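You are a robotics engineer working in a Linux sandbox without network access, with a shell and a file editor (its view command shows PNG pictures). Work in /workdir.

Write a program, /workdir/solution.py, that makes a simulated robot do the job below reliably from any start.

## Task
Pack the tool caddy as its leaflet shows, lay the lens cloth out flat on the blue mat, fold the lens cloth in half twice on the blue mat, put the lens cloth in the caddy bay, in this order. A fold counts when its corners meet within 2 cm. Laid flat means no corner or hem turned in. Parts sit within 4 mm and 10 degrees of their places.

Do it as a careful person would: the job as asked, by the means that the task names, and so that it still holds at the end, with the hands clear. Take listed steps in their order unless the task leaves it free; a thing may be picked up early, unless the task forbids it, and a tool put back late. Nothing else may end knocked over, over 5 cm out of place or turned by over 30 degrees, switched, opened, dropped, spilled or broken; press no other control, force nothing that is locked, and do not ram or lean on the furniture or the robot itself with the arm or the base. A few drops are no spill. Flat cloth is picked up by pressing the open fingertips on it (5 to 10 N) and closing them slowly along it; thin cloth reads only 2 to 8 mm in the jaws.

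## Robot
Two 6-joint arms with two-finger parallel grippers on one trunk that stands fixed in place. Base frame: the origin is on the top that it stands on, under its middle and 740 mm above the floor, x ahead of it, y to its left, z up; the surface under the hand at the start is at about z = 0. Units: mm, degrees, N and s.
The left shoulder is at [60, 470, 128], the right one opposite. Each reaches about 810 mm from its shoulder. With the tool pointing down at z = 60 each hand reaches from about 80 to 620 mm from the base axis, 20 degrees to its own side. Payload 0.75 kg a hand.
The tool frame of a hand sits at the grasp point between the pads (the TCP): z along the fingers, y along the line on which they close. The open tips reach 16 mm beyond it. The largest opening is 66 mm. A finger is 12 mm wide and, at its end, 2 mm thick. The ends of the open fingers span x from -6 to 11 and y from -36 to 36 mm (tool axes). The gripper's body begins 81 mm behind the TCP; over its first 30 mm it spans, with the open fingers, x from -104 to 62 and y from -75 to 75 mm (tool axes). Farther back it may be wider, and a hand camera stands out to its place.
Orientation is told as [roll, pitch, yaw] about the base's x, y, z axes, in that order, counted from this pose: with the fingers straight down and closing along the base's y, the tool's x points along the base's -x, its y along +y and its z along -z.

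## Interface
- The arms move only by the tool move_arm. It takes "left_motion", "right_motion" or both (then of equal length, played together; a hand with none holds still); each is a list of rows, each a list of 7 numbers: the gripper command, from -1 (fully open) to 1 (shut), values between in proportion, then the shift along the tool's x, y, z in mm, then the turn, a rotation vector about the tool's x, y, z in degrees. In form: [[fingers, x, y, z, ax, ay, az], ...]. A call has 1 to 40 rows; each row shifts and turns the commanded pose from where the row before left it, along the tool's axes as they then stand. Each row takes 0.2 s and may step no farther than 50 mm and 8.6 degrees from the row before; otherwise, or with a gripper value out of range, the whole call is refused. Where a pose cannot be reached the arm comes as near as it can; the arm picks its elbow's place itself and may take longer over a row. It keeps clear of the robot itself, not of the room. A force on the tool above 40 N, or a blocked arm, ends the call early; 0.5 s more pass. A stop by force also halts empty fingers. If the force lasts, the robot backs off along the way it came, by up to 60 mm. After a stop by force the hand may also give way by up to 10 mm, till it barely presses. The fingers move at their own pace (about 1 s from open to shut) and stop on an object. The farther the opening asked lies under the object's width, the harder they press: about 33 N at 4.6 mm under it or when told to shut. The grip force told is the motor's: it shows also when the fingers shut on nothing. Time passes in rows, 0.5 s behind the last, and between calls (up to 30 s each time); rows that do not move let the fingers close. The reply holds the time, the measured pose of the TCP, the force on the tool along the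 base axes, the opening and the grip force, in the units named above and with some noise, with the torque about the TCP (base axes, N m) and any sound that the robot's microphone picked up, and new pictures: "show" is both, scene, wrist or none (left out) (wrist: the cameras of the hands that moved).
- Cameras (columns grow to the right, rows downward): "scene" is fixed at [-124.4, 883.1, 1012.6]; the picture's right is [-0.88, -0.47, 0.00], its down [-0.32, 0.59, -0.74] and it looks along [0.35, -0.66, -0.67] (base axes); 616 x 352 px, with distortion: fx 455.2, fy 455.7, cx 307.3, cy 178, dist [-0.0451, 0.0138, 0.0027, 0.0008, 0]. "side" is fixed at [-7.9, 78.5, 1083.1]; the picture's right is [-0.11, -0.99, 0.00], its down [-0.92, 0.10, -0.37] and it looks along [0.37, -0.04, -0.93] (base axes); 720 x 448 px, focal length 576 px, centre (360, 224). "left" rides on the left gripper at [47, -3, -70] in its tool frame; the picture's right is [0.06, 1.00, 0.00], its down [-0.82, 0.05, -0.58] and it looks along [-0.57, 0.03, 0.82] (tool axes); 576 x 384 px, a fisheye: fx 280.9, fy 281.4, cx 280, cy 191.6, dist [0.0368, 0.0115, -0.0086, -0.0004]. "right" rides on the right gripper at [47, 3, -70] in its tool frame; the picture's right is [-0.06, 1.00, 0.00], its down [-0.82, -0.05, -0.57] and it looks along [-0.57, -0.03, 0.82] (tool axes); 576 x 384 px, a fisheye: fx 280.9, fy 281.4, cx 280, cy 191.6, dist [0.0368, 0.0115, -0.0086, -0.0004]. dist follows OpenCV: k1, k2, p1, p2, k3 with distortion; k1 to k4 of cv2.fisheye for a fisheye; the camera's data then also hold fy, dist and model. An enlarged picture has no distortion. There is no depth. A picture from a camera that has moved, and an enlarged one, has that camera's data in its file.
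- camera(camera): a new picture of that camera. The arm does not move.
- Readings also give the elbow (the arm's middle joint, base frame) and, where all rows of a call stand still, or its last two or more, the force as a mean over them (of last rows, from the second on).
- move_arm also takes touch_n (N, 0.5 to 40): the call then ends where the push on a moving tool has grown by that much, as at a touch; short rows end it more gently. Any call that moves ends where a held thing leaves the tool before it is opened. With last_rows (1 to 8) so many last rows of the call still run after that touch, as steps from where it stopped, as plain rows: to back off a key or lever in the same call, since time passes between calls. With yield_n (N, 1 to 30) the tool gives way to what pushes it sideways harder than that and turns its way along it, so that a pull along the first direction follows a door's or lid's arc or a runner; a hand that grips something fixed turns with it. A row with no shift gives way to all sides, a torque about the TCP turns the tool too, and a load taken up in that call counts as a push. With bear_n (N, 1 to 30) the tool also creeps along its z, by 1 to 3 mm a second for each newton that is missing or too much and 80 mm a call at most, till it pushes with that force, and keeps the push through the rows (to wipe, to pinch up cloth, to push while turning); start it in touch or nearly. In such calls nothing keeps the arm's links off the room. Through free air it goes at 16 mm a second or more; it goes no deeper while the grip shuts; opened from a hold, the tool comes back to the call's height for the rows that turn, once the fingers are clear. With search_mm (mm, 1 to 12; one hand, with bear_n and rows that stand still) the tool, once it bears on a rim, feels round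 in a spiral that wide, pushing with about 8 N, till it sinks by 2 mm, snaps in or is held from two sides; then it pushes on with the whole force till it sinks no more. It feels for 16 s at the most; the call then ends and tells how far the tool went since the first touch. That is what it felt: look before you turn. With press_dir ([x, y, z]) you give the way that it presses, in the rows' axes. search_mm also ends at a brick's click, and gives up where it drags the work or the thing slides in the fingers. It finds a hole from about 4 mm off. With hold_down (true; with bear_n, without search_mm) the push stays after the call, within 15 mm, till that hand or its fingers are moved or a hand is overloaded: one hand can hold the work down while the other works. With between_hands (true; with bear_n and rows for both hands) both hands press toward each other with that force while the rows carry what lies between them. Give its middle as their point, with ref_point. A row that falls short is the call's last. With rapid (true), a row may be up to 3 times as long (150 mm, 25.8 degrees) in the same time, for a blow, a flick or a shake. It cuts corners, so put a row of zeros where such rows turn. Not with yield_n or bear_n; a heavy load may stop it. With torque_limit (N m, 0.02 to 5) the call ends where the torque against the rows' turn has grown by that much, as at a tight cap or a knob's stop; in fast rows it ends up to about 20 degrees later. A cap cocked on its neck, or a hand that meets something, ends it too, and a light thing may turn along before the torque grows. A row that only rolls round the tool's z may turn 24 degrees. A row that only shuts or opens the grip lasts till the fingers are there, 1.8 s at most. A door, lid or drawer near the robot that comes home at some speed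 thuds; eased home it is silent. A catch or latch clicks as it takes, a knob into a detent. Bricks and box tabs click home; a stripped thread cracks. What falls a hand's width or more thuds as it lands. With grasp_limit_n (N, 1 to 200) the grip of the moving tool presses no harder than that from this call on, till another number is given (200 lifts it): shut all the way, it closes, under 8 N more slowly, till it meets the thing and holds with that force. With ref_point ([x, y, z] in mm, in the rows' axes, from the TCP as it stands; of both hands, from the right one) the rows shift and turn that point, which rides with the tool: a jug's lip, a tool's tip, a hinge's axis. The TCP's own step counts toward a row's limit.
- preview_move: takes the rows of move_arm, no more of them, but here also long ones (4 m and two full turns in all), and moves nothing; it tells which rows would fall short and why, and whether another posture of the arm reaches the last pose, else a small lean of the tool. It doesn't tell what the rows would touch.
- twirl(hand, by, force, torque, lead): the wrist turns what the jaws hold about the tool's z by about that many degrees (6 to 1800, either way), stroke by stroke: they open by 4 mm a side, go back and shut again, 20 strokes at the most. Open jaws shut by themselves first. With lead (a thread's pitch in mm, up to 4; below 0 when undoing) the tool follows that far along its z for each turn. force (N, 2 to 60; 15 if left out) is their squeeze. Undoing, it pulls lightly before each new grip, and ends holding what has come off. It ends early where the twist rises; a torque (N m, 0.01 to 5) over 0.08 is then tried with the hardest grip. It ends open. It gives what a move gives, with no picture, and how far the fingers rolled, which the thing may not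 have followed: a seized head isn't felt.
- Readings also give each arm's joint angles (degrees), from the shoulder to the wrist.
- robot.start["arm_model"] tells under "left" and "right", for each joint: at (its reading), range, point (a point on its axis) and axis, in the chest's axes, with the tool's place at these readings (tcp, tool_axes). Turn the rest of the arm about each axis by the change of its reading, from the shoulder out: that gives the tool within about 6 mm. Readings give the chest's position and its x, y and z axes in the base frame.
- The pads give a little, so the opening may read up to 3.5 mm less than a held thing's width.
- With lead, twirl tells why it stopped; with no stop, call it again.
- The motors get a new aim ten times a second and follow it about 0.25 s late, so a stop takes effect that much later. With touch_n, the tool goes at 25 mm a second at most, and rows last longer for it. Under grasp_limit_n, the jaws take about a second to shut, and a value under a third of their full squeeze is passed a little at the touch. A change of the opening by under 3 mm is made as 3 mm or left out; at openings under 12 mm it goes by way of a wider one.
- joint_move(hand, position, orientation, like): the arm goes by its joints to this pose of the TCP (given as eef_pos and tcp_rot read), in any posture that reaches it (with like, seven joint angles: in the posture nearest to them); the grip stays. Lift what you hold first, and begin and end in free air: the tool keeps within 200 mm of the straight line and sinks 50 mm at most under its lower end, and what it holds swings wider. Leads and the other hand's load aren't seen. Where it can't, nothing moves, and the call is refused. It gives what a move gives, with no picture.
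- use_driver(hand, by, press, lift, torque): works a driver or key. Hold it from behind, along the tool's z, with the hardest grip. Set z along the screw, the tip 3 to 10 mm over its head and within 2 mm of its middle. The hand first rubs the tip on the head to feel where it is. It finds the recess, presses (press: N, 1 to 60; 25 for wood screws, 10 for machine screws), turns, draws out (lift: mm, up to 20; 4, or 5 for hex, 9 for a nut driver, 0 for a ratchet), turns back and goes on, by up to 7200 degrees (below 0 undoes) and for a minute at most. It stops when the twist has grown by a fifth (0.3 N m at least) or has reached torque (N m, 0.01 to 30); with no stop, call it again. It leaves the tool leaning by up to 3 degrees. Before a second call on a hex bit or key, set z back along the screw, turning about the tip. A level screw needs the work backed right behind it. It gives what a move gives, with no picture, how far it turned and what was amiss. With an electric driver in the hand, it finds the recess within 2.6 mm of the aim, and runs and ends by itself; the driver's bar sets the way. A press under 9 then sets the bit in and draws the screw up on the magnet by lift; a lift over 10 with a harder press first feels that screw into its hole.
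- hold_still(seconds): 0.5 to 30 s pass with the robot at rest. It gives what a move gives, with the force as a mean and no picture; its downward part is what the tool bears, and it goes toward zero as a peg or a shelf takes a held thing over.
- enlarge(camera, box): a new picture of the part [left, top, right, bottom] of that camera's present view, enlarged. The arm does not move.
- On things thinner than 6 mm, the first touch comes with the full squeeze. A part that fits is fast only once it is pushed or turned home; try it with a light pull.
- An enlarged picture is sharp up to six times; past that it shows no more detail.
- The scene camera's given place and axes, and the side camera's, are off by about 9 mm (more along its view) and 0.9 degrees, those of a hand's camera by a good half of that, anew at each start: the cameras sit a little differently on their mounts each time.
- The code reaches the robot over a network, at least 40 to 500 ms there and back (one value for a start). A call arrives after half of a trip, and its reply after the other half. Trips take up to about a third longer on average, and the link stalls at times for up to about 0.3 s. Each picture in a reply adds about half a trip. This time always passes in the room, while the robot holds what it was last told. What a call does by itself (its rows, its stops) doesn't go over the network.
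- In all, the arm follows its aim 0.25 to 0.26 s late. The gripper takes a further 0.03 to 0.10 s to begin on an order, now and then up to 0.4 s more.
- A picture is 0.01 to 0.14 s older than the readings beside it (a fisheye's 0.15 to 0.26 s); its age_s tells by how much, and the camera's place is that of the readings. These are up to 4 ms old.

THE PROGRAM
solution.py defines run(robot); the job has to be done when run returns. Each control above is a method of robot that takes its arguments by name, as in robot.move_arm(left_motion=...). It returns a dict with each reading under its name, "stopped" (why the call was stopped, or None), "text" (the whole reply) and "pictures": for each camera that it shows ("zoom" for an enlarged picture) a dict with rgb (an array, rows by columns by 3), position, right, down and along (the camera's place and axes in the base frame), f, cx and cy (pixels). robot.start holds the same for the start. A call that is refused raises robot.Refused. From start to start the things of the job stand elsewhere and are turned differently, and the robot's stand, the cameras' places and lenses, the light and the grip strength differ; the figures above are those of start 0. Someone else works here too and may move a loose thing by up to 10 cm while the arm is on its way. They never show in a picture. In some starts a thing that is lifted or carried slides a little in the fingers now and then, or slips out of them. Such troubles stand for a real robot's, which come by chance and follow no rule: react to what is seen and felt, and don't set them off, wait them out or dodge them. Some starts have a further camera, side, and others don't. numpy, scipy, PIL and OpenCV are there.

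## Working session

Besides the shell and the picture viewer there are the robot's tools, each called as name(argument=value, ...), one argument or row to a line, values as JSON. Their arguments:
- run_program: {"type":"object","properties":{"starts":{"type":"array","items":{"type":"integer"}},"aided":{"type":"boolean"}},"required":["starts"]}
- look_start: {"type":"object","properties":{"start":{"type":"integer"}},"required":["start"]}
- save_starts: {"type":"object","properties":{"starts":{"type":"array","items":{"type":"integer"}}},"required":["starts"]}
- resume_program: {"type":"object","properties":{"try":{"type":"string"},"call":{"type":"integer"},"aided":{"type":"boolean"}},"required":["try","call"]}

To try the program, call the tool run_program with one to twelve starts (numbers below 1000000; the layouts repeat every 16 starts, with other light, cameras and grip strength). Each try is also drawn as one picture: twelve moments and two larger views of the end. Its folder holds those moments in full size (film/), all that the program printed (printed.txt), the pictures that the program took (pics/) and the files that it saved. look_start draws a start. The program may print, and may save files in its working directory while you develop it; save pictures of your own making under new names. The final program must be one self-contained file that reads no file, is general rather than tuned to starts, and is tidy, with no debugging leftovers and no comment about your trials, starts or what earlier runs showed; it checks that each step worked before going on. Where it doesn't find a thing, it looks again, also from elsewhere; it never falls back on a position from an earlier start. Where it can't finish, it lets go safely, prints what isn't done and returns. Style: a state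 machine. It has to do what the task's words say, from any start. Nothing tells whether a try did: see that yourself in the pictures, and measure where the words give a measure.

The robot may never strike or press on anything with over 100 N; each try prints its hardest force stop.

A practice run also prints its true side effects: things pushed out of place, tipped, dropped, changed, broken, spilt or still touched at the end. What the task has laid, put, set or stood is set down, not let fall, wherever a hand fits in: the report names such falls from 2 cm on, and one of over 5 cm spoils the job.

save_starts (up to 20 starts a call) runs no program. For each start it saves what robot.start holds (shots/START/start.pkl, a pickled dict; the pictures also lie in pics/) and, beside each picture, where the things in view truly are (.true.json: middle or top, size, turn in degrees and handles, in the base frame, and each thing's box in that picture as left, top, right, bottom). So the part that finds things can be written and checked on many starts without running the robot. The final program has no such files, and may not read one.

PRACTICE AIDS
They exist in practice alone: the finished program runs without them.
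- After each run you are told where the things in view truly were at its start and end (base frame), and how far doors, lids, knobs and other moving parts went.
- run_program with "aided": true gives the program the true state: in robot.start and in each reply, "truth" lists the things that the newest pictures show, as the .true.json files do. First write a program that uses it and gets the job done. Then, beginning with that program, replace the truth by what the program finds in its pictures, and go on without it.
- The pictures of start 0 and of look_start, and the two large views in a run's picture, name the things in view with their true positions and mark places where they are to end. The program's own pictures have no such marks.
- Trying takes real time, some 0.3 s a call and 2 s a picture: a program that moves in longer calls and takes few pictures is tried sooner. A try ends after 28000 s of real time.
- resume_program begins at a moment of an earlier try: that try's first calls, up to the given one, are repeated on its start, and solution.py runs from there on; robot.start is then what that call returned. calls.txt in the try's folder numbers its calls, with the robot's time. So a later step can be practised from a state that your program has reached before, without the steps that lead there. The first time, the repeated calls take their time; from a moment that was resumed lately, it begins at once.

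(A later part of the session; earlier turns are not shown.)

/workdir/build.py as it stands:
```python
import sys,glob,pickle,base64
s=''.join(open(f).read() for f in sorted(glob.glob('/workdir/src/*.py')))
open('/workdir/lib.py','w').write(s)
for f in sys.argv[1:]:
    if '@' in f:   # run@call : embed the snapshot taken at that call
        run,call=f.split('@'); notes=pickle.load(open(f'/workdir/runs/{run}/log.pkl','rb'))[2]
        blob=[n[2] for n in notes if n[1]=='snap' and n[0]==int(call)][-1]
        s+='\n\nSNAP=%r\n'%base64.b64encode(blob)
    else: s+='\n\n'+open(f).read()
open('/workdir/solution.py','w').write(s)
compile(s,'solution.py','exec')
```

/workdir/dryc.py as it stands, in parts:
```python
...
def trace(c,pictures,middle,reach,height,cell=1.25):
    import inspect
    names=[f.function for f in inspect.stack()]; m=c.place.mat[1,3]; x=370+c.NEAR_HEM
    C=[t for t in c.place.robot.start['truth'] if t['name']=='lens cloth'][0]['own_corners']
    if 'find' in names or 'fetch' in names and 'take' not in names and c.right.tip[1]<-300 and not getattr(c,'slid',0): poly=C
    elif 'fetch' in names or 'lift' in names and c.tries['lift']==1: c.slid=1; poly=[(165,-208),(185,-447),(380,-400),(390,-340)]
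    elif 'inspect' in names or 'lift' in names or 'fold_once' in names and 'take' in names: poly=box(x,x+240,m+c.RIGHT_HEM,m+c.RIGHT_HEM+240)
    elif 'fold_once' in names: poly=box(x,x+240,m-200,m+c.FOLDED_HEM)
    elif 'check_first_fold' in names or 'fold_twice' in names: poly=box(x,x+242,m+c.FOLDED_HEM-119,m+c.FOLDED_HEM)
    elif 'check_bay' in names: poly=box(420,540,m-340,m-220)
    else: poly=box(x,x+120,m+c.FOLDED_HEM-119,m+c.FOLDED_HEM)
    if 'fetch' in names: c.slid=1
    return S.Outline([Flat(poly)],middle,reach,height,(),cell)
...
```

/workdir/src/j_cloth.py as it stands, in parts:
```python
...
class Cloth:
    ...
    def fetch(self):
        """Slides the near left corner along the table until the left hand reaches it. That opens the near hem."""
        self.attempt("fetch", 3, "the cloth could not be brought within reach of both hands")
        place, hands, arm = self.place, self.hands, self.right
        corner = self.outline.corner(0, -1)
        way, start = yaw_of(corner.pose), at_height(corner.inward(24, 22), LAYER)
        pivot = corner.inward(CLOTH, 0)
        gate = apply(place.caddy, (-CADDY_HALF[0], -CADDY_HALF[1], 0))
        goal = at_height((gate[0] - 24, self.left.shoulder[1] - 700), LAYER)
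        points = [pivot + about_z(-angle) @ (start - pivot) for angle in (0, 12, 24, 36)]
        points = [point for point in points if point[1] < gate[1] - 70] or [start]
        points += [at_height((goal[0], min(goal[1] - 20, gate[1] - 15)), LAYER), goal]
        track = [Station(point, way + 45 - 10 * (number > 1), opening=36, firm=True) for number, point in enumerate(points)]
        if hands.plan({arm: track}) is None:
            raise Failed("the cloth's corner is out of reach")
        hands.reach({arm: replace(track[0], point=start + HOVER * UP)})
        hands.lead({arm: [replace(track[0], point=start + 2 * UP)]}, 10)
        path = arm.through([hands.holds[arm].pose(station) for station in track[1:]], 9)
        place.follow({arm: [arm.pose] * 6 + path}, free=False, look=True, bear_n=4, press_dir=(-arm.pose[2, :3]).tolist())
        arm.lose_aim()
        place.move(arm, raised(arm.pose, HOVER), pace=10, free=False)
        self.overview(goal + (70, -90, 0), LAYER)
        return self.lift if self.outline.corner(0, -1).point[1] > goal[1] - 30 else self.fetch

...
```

```bash
cd /workdir; sed -i 's/goal = at_height((gate\[0\] - 24, self.left.shoulder\[1\] - 700), LAYER)/goal = at_height((gate[0] - 37, self.left.shoulder[1] - 688), LAYER)/' src/j_cloth.py; sed -i 's/poly=\[(165,-208),(185,-447),(380,-400),(390,-340)\]/poly=[(153,-196),(185,-434),(380,-400),(390,-320)]/' dryc.py; python3 build.py dev/log.py dev/full.py && python3 dryc.py 1 3 0; for s in 1 3 0; do echo == $s; grep -E "plan|<<|FAIL|Error|line|why" tmp/dry$s.txt | cut -c1-250; done
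```

```text
===== 1
FAILED the folded cloth is out of reach
{} 190
===== 3
FAILED the folded cloth's far end is out of reach
{} 151
===== 0
FAILED the folded cloth's far end is out of reach
{} 154
== 1
[2] << find  t=8 cpu=0.1
[2]   plan 0 [('r', -1, 0)]
[10] << fetch  t=34 cpu=0.3
[10]   plan 0 [('l', -1, 40), ('r', 1, 4)]
[19] << lift  t=68 cpu=0.8
[27] << lay  t=89 cpu=0.1
[29] << inspect lacking -1.2 t=98 cpu=0.1
[29]   plan 0 [('l', 1, 0), ('r', -1, 16)]
[41] << fold_once  t=132 cpu=0.9
[44] << check_first_fold shape 349,6 0.0 [241.2 118.8] t=146 cpu=0.1
[44]   plan 0 [('l', -1, -20), ('r', -1, 20)]
[57] << fold_twice  t=182 cpu=0.8
[59] << check_second_fold shape 288,6 -0.0 [120.  118.8] t=190 cpu=0.1
[59]   plan None False
[59]   why right 1 -24..0 -16..-4 -40..-4 -40..40 -40..40 reach -40..40 -40..40 -40..40 room
[59]   why right -1 0..36 4..32 4..40 -40..40 -40..40 -40..40 -40..40 -40..40 -40..40 room
[59]   why pts 347,6,2 333,6,2 347,6,47 378,3,22 423,-14,28 467,-49,45 487,-94,52 487,-144,48 482,-207,34 482,-242,18
[59] FAILED the folded cloth is out of reach
== 3
[2] << find  t=7 cpu=0.1
[2]   plan 0 [('r', -1, 8)]
[10] << fetch  t=33 cpu=0.5
[10]   plan 0 [('l', -1, 40), ('r', 1, 4)]
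[19] << lift  t=67 cpu=0.7
[27] << lay  t=88 cpu=0.1
[29] << inspect lacking -1.2 t=97 cpu=0.1
[29]   plan 1 [('r', 1, -4), ('l', -1, 12)]
[41] << fold_once  t=138 cpu=0.8
[43] << check_first_fold shape 349,56 0.0 [241.2 118.8] t=151 cpu=0.1
[43]   plan None False
[43]   why left 1 -8..40 4..40 -4..40 -40..40 -40..40 -40..40 -40..40 -40..40 -32..40 -36..40 -36..40 -40..36 -40..40
[43]   why left -1 -36..12 -32..0 -40..8 -40..40 -40..40 -40..40 -40..40 -40..40 -40..40 -40..40 -40..40 -36..40 -40..40
[43]   why pts 461,104,2 439,104,2 461,104,47 416,104,40 373,104,76 344,104,88 316,104,73 272,104,38 249,104,15 255,104,15 255,104,12 180,104,12 185,104,45
[43]   why right 1 -32..-20 room -40..-24 -40..20 -40..24 -40..28 -40..32 -32..40 -28..40 -28..36 -28..40 -40..8 -40..8
[43]   why right -1 20..40 room 24..40 -20..40 -24..40 -24..40 -32..40 -36..40 -40..40 -40..40 -40..36 -40..40 -40..40
[43]   why pts 461,7,2 440,7,2 461,7,47 417,7,41 373,7,77 344,7,89 315,7,73 271,7,38 248,7,15 254,7,15 254,7,12 180,7,12 185,7,45
[43] FAILED the folded cloth's far end is out of reach
== 0
[2] << find  t=9 cpu=0.1
[2]   plan 0 [('r', -1, 0)]
[9] << fetch  t=35 cpu=0.2
[9]   plan 0 [('l', -1, 40), ('r', 1, 8)]
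[18] << lift  t=70 cpu=0.5
[26] << lay  t=91 cpu=0.1
[28] << inspect lacking -1.2 t=101 cpu=0.1
[28]   plan 1 [('r', 1, -8), ('l', -1, 0)]
[40] << fold_once  t=142 cpu=0.6
[42] << check_first_fold shape 349,106 0.0 [241.2 118.8] t=154 cpu=0.1
[42]   plan None False
[42]   why left 1 -24..40 -12..40 -20..40 -40..40 -40..40 -40..40 -40..40 -40..40 -32..40 -36..40 -36..40 -40..36 -40..40
[42]   why left -1 -36..24 -32..12 -40..20 -40..40 -40..40 -40..40 -40..40 -40..40 -40..40 -40..40 -40..40 -36..40 -40..40
[42]   why pts 461,154,2 439,154,2 461,154,47 416,154,40 373,154,76 344,154,88 316,154,73 272,154,38 249,154,15 255,154,15 255,154,12 180,154,12 185,154,45
[42]   why right 1 -32..-32 room -40..-36 -40..8 -40..12 -40..12 -40..20 -32..24 -28..28 -28..24 -28..24 -40..-4 -40..-4
[42]   why right -1 36..40 reach 36..40 -4..40 -8..40 -12..40 -16..40 -24..40 -28..40 -28..40 -28..36 -32..40 -28..40
[42]   why pts 461,57,2 440,57,2 461,57,47 417,57,41 373,57,77 344,57,89 315,57,73 271,57,38 248,57,15 254,57,15 254,57,12 180,57,12 185,57,45
[42] FAILED the folded cloth's far end is out of reach
```

```bash
cd /workdir && ls -la && wc -l src/*.py
```

```text
total 416
drwxr-xr-x  9 agent agent   4096 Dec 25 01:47 .
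drwxr-xr-x 22 root  root    4096 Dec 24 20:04 ..
-rw-r--r--  1 agent agent   1558 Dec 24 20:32 aik.py
-rw-r--r--  1 agent agent   5631 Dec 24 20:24 ba.py
-rw-r--r--  1 agent agent   1570 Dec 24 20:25 ba2.py
-rw-r--r--  1 agent agent   2143 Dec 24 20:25 ba3.py
-rw-r--r--  1 agent agent    563 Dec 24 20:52 build.py
-rw-r--r--  1 agent agent    790 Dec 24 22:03 calls.py
-rw-r--r--  1 agent agent    908 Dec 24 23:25 cover.py
-rw-r--r--  1 agent agent   1023 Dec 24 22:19 crops.py
drwxr-xr-x  2 agent agent   4096 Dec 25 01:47 dev
-rw-r--r--  1 agent agent    762 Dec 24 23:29 dry10.py
-rw-r--r--  1 agent agent   2000 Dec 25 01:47 dryc.py
-rw-r--r--  1 agent agent   1024 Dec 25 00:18 dryp.py
-rw-r--r--  1 agent agent   2884 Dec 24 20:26 err.py
-rw-r--r--  1 agent agent   2153 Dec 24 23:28 fake.py
-rw-r--r--  1 agent agent   2679 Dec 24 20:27 fing.py
-rw-r--r--  1 agent agent   2826 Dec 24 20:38 fingfit.py
-rw-r--r--  1 agent agent    681 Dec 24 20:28 fric.py
-rw-r--r--  1 agent agent   1206 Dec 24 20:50 fric2.py
-rw-r--r--  1 agent agent    649 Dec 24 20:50 fric3.py
-rw-r--r--  1 agent agent   1127 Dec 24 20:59 fric4.py
-rw-r--r--  1 agent agent   1440 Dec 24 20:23 geo.py
-rwxr-xr-x  1 agent agent    144 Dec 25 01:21 go.sh
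-rw-r--r--  1 agent agent    533 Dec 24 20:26 kin.py
-rw-r--r--  1 agent agent   1990 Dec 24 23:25 lay.py
-rw-r--r--  1 agent agent 120844 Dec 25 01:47 lib.py
-rw-r--r--  1 agent agent    707 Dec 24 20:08 mont.py
-rw-r--r--  1 agent agent   2094 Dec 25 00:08 pdata.py
-rw-r--r--  1 agent agent   1979 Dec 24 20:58 pic.py
drwxr-xr-x  2 agent agent   4096 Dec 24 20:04 pics
drwxr-xr-x 69 agent agent   4096 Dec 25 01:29 runs
drwxr-xr-x 38 agent agent   4096 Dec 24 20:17 shots
-rw-r--r--  1 agent agent 128736 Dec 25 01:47 solution.py
drwxr-xr-x  2 agent agent   4096 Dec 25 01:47 src
drwxr-xr-x  3 agent agent   4096 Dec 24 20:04 start0
-rw-r--r--  1 agent agent   1508 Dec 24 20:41 t_cal.py
drwxr-xr-x  2 agent agent   4096 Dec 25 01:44 tmp
-rw-r--r--  1 agent agent   2973 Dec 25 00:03 tune.py
-rw-r--r--  1 agent agent   1625 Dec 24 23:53 tv.py
   206 src/a_geometry.py
   216 src/b_vision.py
   443 src/c_robot.py
   231 src/d_fixtures.py
   178 src/e_parts.py
   103 src/f_workplace.py
   447 src/g_packing.py
   114 src/h_outline.py
   204 src/i_hands.py
   338 src/j_cloth.py
  2480 total
```

```bash
cd /workdir && cat src/i_hands.py src/j_cloth.py
```

```text
# ---------------------------------------------------------------- handling the cloth

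def along(angle):
    """Level unit vector of a heading."""
    return about_z(angle)[:, 0]


def at_height(point, height):
    return np.array([point[0], point[1], height], float)


@dataclass
class Station:
    """A place for the middle of the fingertips, and the height of their lowest corner."""

    point: np.ndarray
    way: float                  # heading of the line on which the fingers close
    roll: float = 0.0           # of the fingers toward that heading
    opening: float = 0.0
    firm: bool = False          # the hand may not tilt any further to get there
    most_lean: float = 90.0


@dataclass
class Hold:
    """How a hand holds the cloth: to which side of the closing line its camera looks, and its lean that way."""

    arm: Arm
    side: int
    lean: float

    def pose(self, station):
        yaw = station.way + 90 * self.side
        outward = unit(((station.point - self.arm.shoulder) @ about_z(yaw))[:2])
        lean = np.clip(self.lean, -station.most_lean, station.most_lean)
        for extra in range(0, 1 if station.firm else 41, 2):
            pose = fingers_at(station.point, yaw, lean + 0.6 * extra * outward[0],
                              extra * outward[1] - self.side * station.roll, station.opening)
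            if self.arm.at_ease(pose):
                break
        return pose


@dataclass
class Pinch:
    """The inner finger presses on the cloth and stays; the outer one sweeps the cloth up against it."""

    anchor: np.ndarray          # under the inner finger, at the height of the outer one
    way: float                  # heading from the outer finger to the inner one
    width: float
    depth: float                # of the anchor from the cloth's edge
    stack: float = 0.0          # how much higher the inner finger lies

    def station(self, share=0.0, lift=0.0):
        """The fingers when they have closed by a share of the way."""
        width = self.width * (1 - share)
        slope = min(self.stack / max(width, 0.1), 0.36)
        middle = self.anchor - along(self.way) * width / 2 * np.sqrt(1 - slope ** 2)
        return Station(middle + lift * UP, self.way, np.degrees(np.arcsin(slope)), width, firm=True)

    @property
    def stations(self):
        return [self.station(), self.station(1.0), self.station(lift=HOVER)]

    def deeper(self, by):
        return replace(self, anchor=self.anchor + by * along(self.way), width=self.width + by, depth=self.depth + by)


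HOVER = 45.0


def arm_gap(first, second):
    """Least distance between two arms, each given as (arm, tool pose, opening)."""
    forearms = []
    for arm, pose, _ in (first, second):
        joints = arm.calibration.joints(arm.side, pose)
        way = (about_z(joints[0]) @ about_y(joints[1] + joints[2]))[:, 2]
        forearms.append(pose[:3, 3] - HAND_LENGTH * pose[:3, 2] - np.linspace(0, FOREARM, 11)[:, None] * way)
    solids = [hand_solids(pose, opening) for _, pose, opening in (first, second)]
    return min(clearance(hand_points(*first[1:]), solids[1]), clearance(forearms[0], solids[1]) - 32,
               clearance(forearms[1], solids[0]) - 32,
               np.linalg.norm(forearms[0][:, None] - forearms[1], axis=2).min() - 64)


class Hands:
    """Plans and plays what one hand, or both together, do with the cloth.

    A track is a list of stations; the tracks of both hands are equally long.
    """

    def __init__(self, place, large, small):
        self.place, self.large, self.small = place, large, small
        self.holds = {}

    def _options(self, arm, track):
        """The holds with which an arm reaches all of a track, with their cost and poses."""
        for side, lean in itertools.product((1, -1), span(40, 4)):
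            hold, poses = Hold(arm, side, lean), []
            for station in track:
                poses.append(hold.pose(station))
                if not arm.at_ease(poses[-1]):
                    break
            else:
                twists = [arm.twist(pose) for pose in poses]
                if np.abs(twists).max() < 163 and np.abs(np.diff(twists)).max() < 100:
                    yield lean ** 2 + max(180 - tilt_of(pose) for pose in poses) ** 2 / 2 + abs(twists[0]), hold, poses

    def _room(self, track, poses):
        return min(min(hand_gap(pose, station.opening, self.large, self.small) + 6,
                       apply(pose, HAND_POINTS)[:, 2].min() - 4) for station, pose in zip(track, poses))

    def plan(self, *choices):
        """Chooses the easiest holds for any of some sets of tracks, and tells for which; None if there are none."""
        plans = [(sum(option[0] for option in options), number, options) for number, tracks in enumerate(choices)
                 for options in itertools.product(*(self._options(*item) for item in tracks.items()))]
        plans.sort(key=lambda plan: plan[0])
        room = {}
        for margin in (18, 12, 7):
            for _, number, options in plans:
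                tracks = choices[number]
                for _, hold, poses in options:
                    if id(hold) not in room:
                        room[id(hold)] = self._room(tracks[hold.arm], poses)
                if min(room[id(hold)] for _, hold, _ in options) < margin:
                    continue
                moments = zip(*([(hold.arm, pose, station.opening) for station, pose in zip(tracks[hold.arm], poses)]
                                for _, hold, poses in options))
                if len(options) == 1 or all(arm_gap(*moment) > margin for moment in moments):
                    self.holds = {hold.arm: hold for _, hold, _ in options}
                    return number
        return None

    def lead(self, tracks, pace=18.0, sunk=None, **options):
        """Leads the hands along their tracks, each sunk by some depth if they press."""
        paths = {arm: [arm.pose] for arm in tracks}
        grips = {arm: [arm.grip] for arm in tracks}
        for stations in zip(*tracks.values()):
            goals = {arm: (raised(self.holds[arm].pose(station), -sunk[arm] if sunk else 0),
                           1 - 2 * station.opening / WIDEST) for arm, station in zip(tracks, stations)}
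            count = 1 if sunk else max(max(len(arm.line(paths[arm][-1], pose, pace)), int(abs(grip - grips[arm][-1]) / 0.4))
                                       for arm, (pose, grip) in goals.items())
            for arm, (pose, grip) in goals.items():
                paths[arm] += arm.line(paths[arm][-1], pose, pace, count=count)
                grips[arm] += np.linspace(grips[arm][-1], grip, count + 1)[1:].tolist()
        return self.place.follow({arm: path[1:] for arm, path in paths.items()}, free=not sunk,
                                 grips={arm: values[1:] for arm, values in grips.items()}, **options)

    def reach(self, stations):
        """Brings the hands to stations above the cloth, and gives the picture of each."""
        for arm, station in stations.items():
            pose = self.holds[arm].pose(station)
            arm.set_opening(station.opening)
            if np.linalg.norm(step_between(arm.pose, pose)) > 100:
                back = unit((arm.shoulder - station.point) * (1, 1, 0)) * 50 * (len(stations) > 1)
                self.place.travel(arm, arm.eased(moved(pose, back + 50 * UP)))
        self.lead({arm: [station] for arm, station in stations.items()}, 25, look=True)
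        return {arm: self.place.look(arm) for arm in stations}

    def press(self, stations, sunk=None):
        """Presses the fingertips on the cloth. Gives how far below it each hand is sent for that."""
        if sunk is None:
            sunk = {arm: 4 / arm.stiffness for arm in stations}
            self.lead({arm: [replace(station, point=station.point + 5 * UP)] for arm, station in stations.items()}, 10)
        for _ in range(5):
            self.lead({arm: [station] for arm, station in stations.items()}, sunk=sunk)
            amiss = [arm for arm in stations if not 8 < arm.force[2] < 22]
            if not amiss:
                break
            for arm in amiss:
                sunk[arm] += np.clip((12 - arm.force[2]) / arm.stiffness, -4, 4)
        return sunk

    def pinch(self, pinches):
        """Gathers the cloth between the fingers and lifts it a little."""
        sunk = self.press({arm: pinch.station() for arm, pinch in pinches.items()})
        sunk = {arm: depth + 4 / arm.stiffness for arm, depth in sunk.items()}
        shares = np.linspace(0, 1, int(max(pinch.width for pinch in pinches.values()) / 5.3) + 1)
        closed = {arm: pinch.station(1.0) for arm, pinch in pinches.items()}
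        if not self.lead({arm: [pinch.station(share) for share in shares] for arm, pinch in pinches.items()}, sunk=sunk):
            self.press(closed, sunk)
        self.lead({arm: [pinch.station(1.0, 16)] for arm, pinch in pinches.items()}, 8, look=True)

    @property
    def holding(self):
        """The hands that have cloth between their shut fingers."""
        return [arm for arm in self.holds if arm.grip > 0.9 and 0.9 < arm.opening < 6]

    def turn_out(self, ends, height, hem):
        """Tracks on which the fingers open, and the rear one strokes the turned-back hem out flat."""
        return {arm: [replace(end, point=at_height(end.point + shift * along(end.way), z), opening=WIDEST, roll=6)
                      for shift, z in ((-6, end.point[2]), (-6, height), (hem[arm] + WIDEST / 2 + 5, height),
                                       (hem[arm] + WIDEST / 2, HOVER))]
                for arm, end in ends.items()}

    def withdraw(self):
        """Lifts the hands and takes them apart."""
        paths = {}
        for arm in self.holds:
            up = arm.eased(raised(arm.pose, max(10.0, 120 - arm.pose[2, 3])))
            back = arm.eased(moved(up, unit((arm.shoulder - up[:3, 3]) * (1, 1, 0)) * 50 + 20 * UP))
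            paths[arm] = arm.line(arm.pose, up, 0, count=4) + arm.line(up, back, 0, count=2)
        self.place.follow(paths)


# ---------------------------------------------------------------- the cloth

def joined(*parts):
    """Tracks made of the given pieces, one after the other."""
    return {arm: [station for part in parts for station in part[arm]] for arm in parts[0]}


def last(tracks):
    return {arm: track[-1] for arm, track in tracks.items()}


def corner_pinch(outline, point, way, side, floor):
    """The pinch nearest to a corner at which both fingertips come down on the cloth."""
    offsets = grid(np.arange(5, 60, 2), np.arange(11, 60, 2))
    outer = apply(upright(*point[:2], way, floor), level(offsets * (1, side), 0))
    amiss = np.maximum(3.5 - outline.depth(outer), 0) + np.maximum(7 - outline.depth(outer + 32 * along(way)), 0)
    best = (offsets.sum(1) + 20 * amiss).argmin()
    return Pinch(outer[best] + 32 * along(way), way, 32.0, offsets[best, 0] + 32)


class Cloth:
    """The states that lay the cloth out on the mat, fold it twice, and put it in the bay."""

    NEAR_HEM, RIGHT_HEM, FOLDED_HEM = -142.0, -135.0, -25.0     # places on the mat
    HANGING = np.array([145.0, 250.0])      # x and z of the hands while the cloth hangs clear of the caddy
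    OVERSHOOT = 6.0

    def __init__(self, place, packing):
        self.place, self.packing = place, packing
        self.left, self.right = place.left, place.right
        self.hands = self.outline = self.pinches = None
        self.tries = Counter()

    def attempt(self, what, most, complaint):
        self.tries[what] += 1
        if self.tries[what] > most:
            raise Failed(complaint)

    def on_mat(self, x, y, z=MAT_TOP):
        return apply(self.place.mat, (x, y, z))

    @property
    def ahead(self):
        """Heading of the mat's sides that run away from the robot."""
        return yaw_of(self.place.mat)

    # ------------------------------------------------------------ looking

    def trace(self, pictures, middle, reach, height, cell=1.25):
        solids = [self.packing.fixed[-1]] + self.packing.bodies() if height < BAY_FLOOR else self.packing.bodies()
        return Outline(pictures, middle, reach, height, solids, cell)

    def overview(self, middle, height, size=CLOTH):
        """Looks at the cloth from above with the nearer hand, until all of its outline has been seen."""
        place = self.place
        on_mat = middle[1] > place.caddy[1, 3] + CADDY_HALF[1]
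        arm, other = (self.left, self.right) if on_mat else (self.right, self.left)
        if abs(other.tip[1] - middle[1]) < 300:
            place.travel(other, hand_pose((260, middle[1] + np.sign(other.shoulder[1]) * 340, 190), 0))
        arm.set_opening(WIDEST)
        pictures = []
        for distance, ahead in ((170 + size, -28), (130 + size, -18), (80 + size, -8), (50 + size, 6)):
            poses = [gaze(middle, distance, self.ahead + yaw, ahead, slant=30) for yaw in (0, 90, -90, 180)]
            for pose in sorted(poses, key=lambda pose: abs(arm.twist(pose) - arm.joints[5])):
                if not arm.reaches(pose) or hand_gap(pose, WIDEST, place.furniture) < 20:
                    continue
                picture = place.view(arm, pose)
                if on_mat:
                    yellow = blurred(picture.colours["yellow"], 3)
                    place.locator.mat(picture, lambda points: sample(yellow, picture.project(points)) > 0.05)
                pictures.append(picture)
                self.outline = self.trace(pictures, middle, size / 2 + 110, height)
                if self.outline.in_view > 0.98 and self.outline.area > 4000:
                    return self.outline
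        if not pictures or self.outline.area < 4000:
            raise Failed("the cloth is not where it was put")
        return self.outline

    # ------------------------------------------------------------ taking hold

    def take(self):
        """Makes the pinches, each a little deeper if it misses. Tells whether all hands hold the cloth."""
        hands = self.hands
        for number in range(3):
            empty = {arm: pinch for arm, pinch in self.pinches.items() if arm not in hands.holding}
            if not empty:
                break
            pictures = hands.reach({arm: pinch.station(lift=HOVER) for arm, pinch in empty.items()})
            for arm, pinch in empty.items():
                close = self.trace([pictures[arm]], pinch.anchor, 90, self.outline.height)
                shift = close.shift_from(self.outline, pinch.station().point)
                if shift is not None and not number:
                    pinch.anchor = pinch.anchor + shift
                empty[arm] = self.pinches[arm] = pinch.deeper(6 * (number > 0))
            hands.pinch(empty)
        return len(hands.holding) == len(self.pinches)

    def put_back(self):
        """Lets the cloth go where it was taken."""
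        self.hands.lead({arm: [pinch.station(1.0, 6), pinch.station(0.0, 6), pinch.station(0.0, HOVER)]
                         for arm, pinch in self.pinches.items()}, 12)
        self.hands.withdraw()

    @property
    def hems(self):
        return {arm: pinch.depth for arm, pinch in self.pinches.items()}

    @property
    def pinching(self):
        return {arm: pinch.stations for arm, pinch in self.pinches.items()}

    # ------------------------------------------------------------ laying out

    def find(self):
        """Looks over the table for the cloth."""
        place = self.place
        beside_mat = block((-200, 200), (MAT_HALF + 15, 500), (0, 12), 500).placed(place.mat)
        self.hands = Hands(place, self.packing.fixed + [beside_mat], self.packing.bodies())
        self.right.set_opening(WIDEST)
        pictures = []
        for (x, y), yaw, ahead in self.packing.SURVEY[2:]:
            pictures.append(place.view(self.right, gaze((x, y, 0), 330, yaw, ahead)))
            outline = self.trace(pictures, (350, place.right_edge + 350), 420, LAYER, cell=4.0)
            if outline.area > 12000 and outline.in_view > 0.6:
                self.overview(outline.middle, LAYER)
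                return self.fetch
        raise Failed("the cloth was not found")

    def fetch(self):
        """Slides the near left corner along the table until the left hand reaches it. That opens the near hem."""
        self.attempt("fetch", 3, "the cloth could not be brought within reach of both hands")
        place, hands, arm = self.place, self.hands, self.right
        corner = self.outline.corner(0, -1)
        way, start = yaw_of(corner.pose), at_height(corner.inward(24, 22), LAYER)
        pivot = corner.inward(CLOTH, 0)
        gate = apply(place.caddy, (-CADDY_HALF[0], -CADDY_HALF[1], 0))
        goal = at_height((gate[0] - 37, self.left.shoulder[1] - 688), LAYER)
        points = [pivot + about_z(-angle) @ (start - pivot) for angle in (0, 12, 24, 36)]
        points = [point for point in points if point[1] < gate[1] - 70] or [start]
        points += [at_height((goal[0], min(goal[1] - 20, gate[1] - 15)), LAYER), goal]
        track = [Station(point, way + 45 - 10 * (number > 1), opening=36, firm=True) for number, point in enumerate(points)]
        if hands.plan({arm: track}) is None:
            raise Failed("the cloth's corner is out of reach")
        hands.reach({arm: replace(track[0], point=start + HOVER * UP)})
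        hands.lead({arm: [replace(track[0], point=start + 2 * UP)]}, 10)
        path = arm.through([hands.holds[arm].pose(station) for station in track[1:]], 9)
        place.follow({arm: [arm.pose] * 6 + path}, free=False, look=True, bear_n=4, press_dir=(-arm.pose[2, :3]).tolist())
        arm.lose_aim()
        place.move(arm, raised(arm.pose, HOVER), pace=10, free=False)
        self.overview(goal + (70, -90, 0), LAYER)
        return self.lift if self.outline.corner(0, -1).point[1] > goal[1] - 30 else self.fetch

    def laying(self, gap):
        """Tracks that hang the cloth in front of the mat, and tracks that then lay it over onto the mat."""
        hang, lay = {}, {}
        for arm, pinch in self.pinches.items():
            across = self.RIGHT_HEM + CLOTH / 2 + np.sign(arm.shoulder[1]) * gap / 2
            end = self.on_mat(self.NEAR_HEM + CLOTH - pinch.depth, across)
            x, z = self.HANGING
            steps_on = ((x, z), (x + 50, z - 45), (x + 140, 140), (end[0] - 68, 70), (end[0] - 25, 28), (end[0], 10))
            track = [Station(np.array([x, end[1], z]), self.ahead, most_lean=14) for x, z in steps_on]
            hang[arm], lay[arm] = track[:1], track[1:]
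        return hang, lay

    def lift(self):
        """Takes the near hem by its corners and lets the cloth hang."""
        self.attempt("lift", 5, "the cloth could not be laid out flat")
        hands, outline = self.hands, self.outline
        corners = {self.left: outline.corner(self.ahead, -1), self.right: outline.corner(self.ahead, 1)}
        way = heading(corners[self.left].point - corners[self.right].point) - 90
        floor = outline.height - LAYER / 2
        self.pinches = {arm: corner_pinch(outline, corner.point, way, corner.side, floor) for arm, corner in corners.items()}
        left, right = (pinch.anchor for pinch in self.pinches.values())
        gap = min(np.linalg.norm(left - right), CLOTH - 22) - 4
        rising = {arm: [Station(at_height(pinch.anchor, 80), way)] for arm, pinch in self.pinches.items()}
        for arm in rising:
            y = (left[1] + right[1] + np.sign(arm.shoulder[1]) * gap) / 2
            y += np.clip(self.left.shoulder[1] - 600 - left[1], 0, 100)
            rising[arm].append(Station(np.array([self.HANGING[0] + 15, y, self.HANGING[1]]), self.ahead, most_lean=14))
        hang, lay = self.laying(gap)
        if hands.plan(joined(self.pinching, rising, hang, lay, hands.turn_out(last(lay), 5.0, self.hems))) is None:
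            raise Failed("the cloth's corners are out of reach")
        if not self.take():
            self.put_back()
            self.overview(outline.middle, outline.height)
            return self.lift
        hands.lead(joined(rising, hang), 26)
        return self.lay

    def lay(self):
        """Draws the held hem straight, and lays the cloth over onto the mat."""
        hands = self.hands
        wanted = gap = np.linalg.norm(self.left.tip - self.right.tip)
        while wanted < CLOTH - 14 and wanted - gap < 4:
            wanted += 8
            hands.lead(self.laying(wanted)[0], sunk={arm: 0 for arm in self.pinches})
            gap = np.linalg.norm(self.left.tip - self.right.tip)
        hang, lay = self.laying(min(gap - 3, CLOTH - 20))
        hands.lead(joined(hang, lay), 22, look=True)
        hands.lead(hands.turn_out(last(lay), MAT_TOP + LAYER + 1.0, self.hems), 11, look=True)
        hands.withdraw()
        return self.inspect

    def inspect(self):
        """Checks that the cloth lies flat: it covers its whole square, right into the corners."""
        outline = self.overview(self.on_mat(self.NEAR_HEM + CLOTH / 2, self.RIGHT_HEM + CLOTH / 2), MAT_TOP + LAYER / 2)
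        square, _ = outline.rectangle((CLOTH / 2, CLOTH / 2))
        rim, _ = rectangle((CLOTH / 2, CLOTH / 2), 4.0)
        self.lacking = -outline.depth(apply(square, level(rim, 0))).min()
        return self.fold_once if self.lacking < 12 and outline.area > 0.95 * CLOTH ** 2 else self.lift

    # ------------------------------------------------------------ folding

    def first_fold(self, pinches, free):
        """Tracks that lay the pinched corners onto the free ones, and the stroke that ends them."""
        tracks = {}
        for arm, pinch in pinches.items():
            end = free[arm].inward(pinch.depth - 2, 11)
            way = yaw_of(free[arm].pose) + 180
            tracks[arm] = [Station(at_height(end - back * along(way), z), way)
                           for back, z in ((88, 85), (55, 62), (18, 27), (0, 11))]
        return tracks, self.hands.turn_out(last(tracks), MAT_TOP + 2 * LAYER + 1.5,
                                           {arm: pinch.depth for arm, pinch in pinches.items()})

    def fold_once(self):
        """Takes the right hem by its corners, draws the cloth toward the caddy, and folds it over to the left."""
        self.attempt("fold once", 4, "the cloth could not be folded")
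        hands, outline = self.hands, self.outline
        way = yaw_of(outline.rectangle((CLOTH / 2, CLOTH / 2))[0]) + 90
        choices = []
        for arms in itertools.permutations((self.left, self.right)):
            pinches, free, pull = {}, {}, {}
            for arm, side in zip(arms, (-1, 1)):
                pinch = pinches[arm] = corner_pinch(outline, outline.corner(way, side).point, way, side, MAT_TOP)
                corner = outline.corner(way + 180, -side)
                drag = along(way) * ((self.on_mat(0, self.FOLDED_HEM) - corner.point) @ along(self.ahead + 90))
                free[arm] = replace(corner, pose=upright(*(corner.point + drag)[:2], way + 180, MAT_TOP))
                places = (pinch.anchor + 8 * along(way), 50), (pinch.anchor - 10 * along(way), 85), \
                    (pinch.anchor + drag + 40 * along(way), 90)
                pull[arm] = [Station(at_height(point, z), way) for point, z in places]
            tracks = joined({arm: pinch.stations for arm, pinch in pinches.items()}, pull, *self.first_fold(pinches, free))
            choices.append((tracks, pinches, free, pull))
        number = hands.plan(*(choice[0] for choice in choices))
        if number is None:
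            return self.lift
        _, self.pinches, free, pull = choices[number]
        if not self.take():
            self.put_back()
            return self.inspect
        hands.lead(pull, look=True)
        for arm, corner in free.items():
            seen = self.trace([self.place.look(arm)], corner.point, 100, outline.height).corner(way + 180, corner.side, corner.point)
            free[arm] = seen or corner
        hem = heading(np.subtract(*(corner.point for corner in free.values())))
        for corner in free.values():
            corner.pose = upright(*corner.point[:2], way + 180 + wrap(hem + 90 - way, 180), MAT_TOP)
        self.free = free
        fold, stroke = self.first_fold(self.pinches, free)
        hands.lead(fold, look=True)
        hands.lead(stroke, 11, look=True)
        hands.withdraw()
        return self.check_first_fold

    def check_first_fold(self):
        outline = self.overview(self.on_mat(self.NEAR_HEM + CLOTH / 2, self.FOLDED_HEM - CLOTH / 4), MAT_TOP + LAYER)
        self.shape = outline.rectangle((CLOTH / 2, CLOTH / 4), give=10)
        return self.fold_twice

    def fold_twice(self):
        """Takes both layers at the far end and folds them over to the near end."""
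        self.attempt("fold twice", 4, "the cloth could not be folded a second time")
        hands, outline = self.hands, self.outline
        strip, half = self.shape
        ahead, way = strip[:3, 0], yaw_of(strip) + 180
        skew = max(0.0, 2 * half[0] - CLOTH)
        self.pinches, arcs = {}, {}
        for arm, side in ((self.left, 1), (self.right, -1)):
            across = side * strip[:3, 1]
            inner = [outline.edge(apply(strip, (x, 0, 0)), across) - 12 * across for x in (half[0] - 25, 25 - half[0])]
            far, near = outline.edge(inner[0], ahead), outline.edge(inner[1], -ahead)
            depth = 30 + skew * (side > 0)
            pinch = self.pinches[arm] = Pinch(at_height(far - depth * ahead, MAT_TOP), way, depth + 12, depth, 3.0)
            end = near + (depth - 3 - self.OVERSHOOT) * ahead
            length = np.linalg.norm(end - pinch.anchor)
            arcs[arm] = [Station(at_height(pinch.anchor + share * (end - pinch.anchor), rise * length + z), way, 10)
                         for share, rise, z in ((0.12, 0.16, 10), (0.35, 0.36, 8), (0.5, 0.42, 8), (0.65, 0.34, 8),
                                                (0.88, 0.12, 15), (1.0, 0.0, 15))]
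        stroke = hands.turn_out(last(arcs), MAT_TOP + 4 * LAYER + 1.5, self.hems)
        if hands.plan(joined(self.pinching, arcs, stroke)) is None:
            raise Failed("the folded cloth's far end is out of reach")
        if not self.take():
            self.put_back()
            return self.check_first_fold
        hands.lead({arm: arc[:3] for arm, arc in arcs.items()}, 16, look=True)
        hands.lead({arm: arc[3:] for arm, arc in arcs.items()}, 16, look=True)
        hands.lead(stroke, 11, look=True)
        hands.withdraw()
        return self.check_second_fold

    def check_second_fold(self):
        middle = self.on_mat(self.NEAR_HEM + CLOTH / 4, self.FOLDED_HEM - CLOTH / 4)
        self.shape = self.overview(middle, MAT_TOP + 2 * LAYER, CLOTH / 2).rectangle((CLOTH / 4, CLOTH / 4), give=10)
        return self.stow

    # ------------------------------------------------------------ putting away

    def stow(self):
        """Takes the packet by its last fold, which holds all layers, and draws it over the caddy's wall into the bay."""
        self.attempt("stow", 4, "the cloth could not be put in the bay")
        place, hands, arm = self.place, self.hands, self.right
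        packet, _ = self.shape
        way = yaw_of(packet) + 180
        spine = self.outline.edge(packet[:3, 3], packet[:3, 0])
        pinch = Pinch(at_height(spine + 16 * along(way), MAT_TOP), way, 28.0, 16.0, 5.5)
        self.pinches = {arm: pinch}
        wall = apply(place.caddy, (BAY_MIDDLE[0], CADDY_HALF[1], 0))
        end = apply(place.caddy, (BAY_MIDDLE[0], -52, 0))
        route = ((pinch.anchor + (45, -3, 0), 5, 22), (pinch.anchor + (90, -20, 0), 25, 28), (wall + (-15, 35, 0), 55, 45),
                 (wall + (5, -10, 0), 80, 52), (wall + (5, -60, 0), 95, 48), (end + (0, 35, 0), 100, 34), (end, 100, 18))
        drag = {arm: [Station(at_height(point, z), way - turned, 18, most_lean=0) for point, turned, z in route]}
        letting_go = {arm: [replace(drag[arm][-1], opening=26), replace(drag[arm][-1], point=at_height(end, 70), opening=26)]}
        if hands.plan(joined(self.pinching, drag)) is None:
            raise Failed("the folded cloth is out of reach")
        place.park(self.left)
        if not self.take():
            self.put_back()
            return self.check_second_fold
        hands.lead(drag, 15, look=True)
        hands.lead(letting_go, 15)
        hands.withdraw()
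        return self.check_bay

    def check_bay(self):
        self.overview(apply(self.place.caddy, (*BAY_MIDDLE, 0)), BAY_FLOOR + 2 * LAYER, CLOTH / 2)
        self.place.park(self.right)
        return None
```

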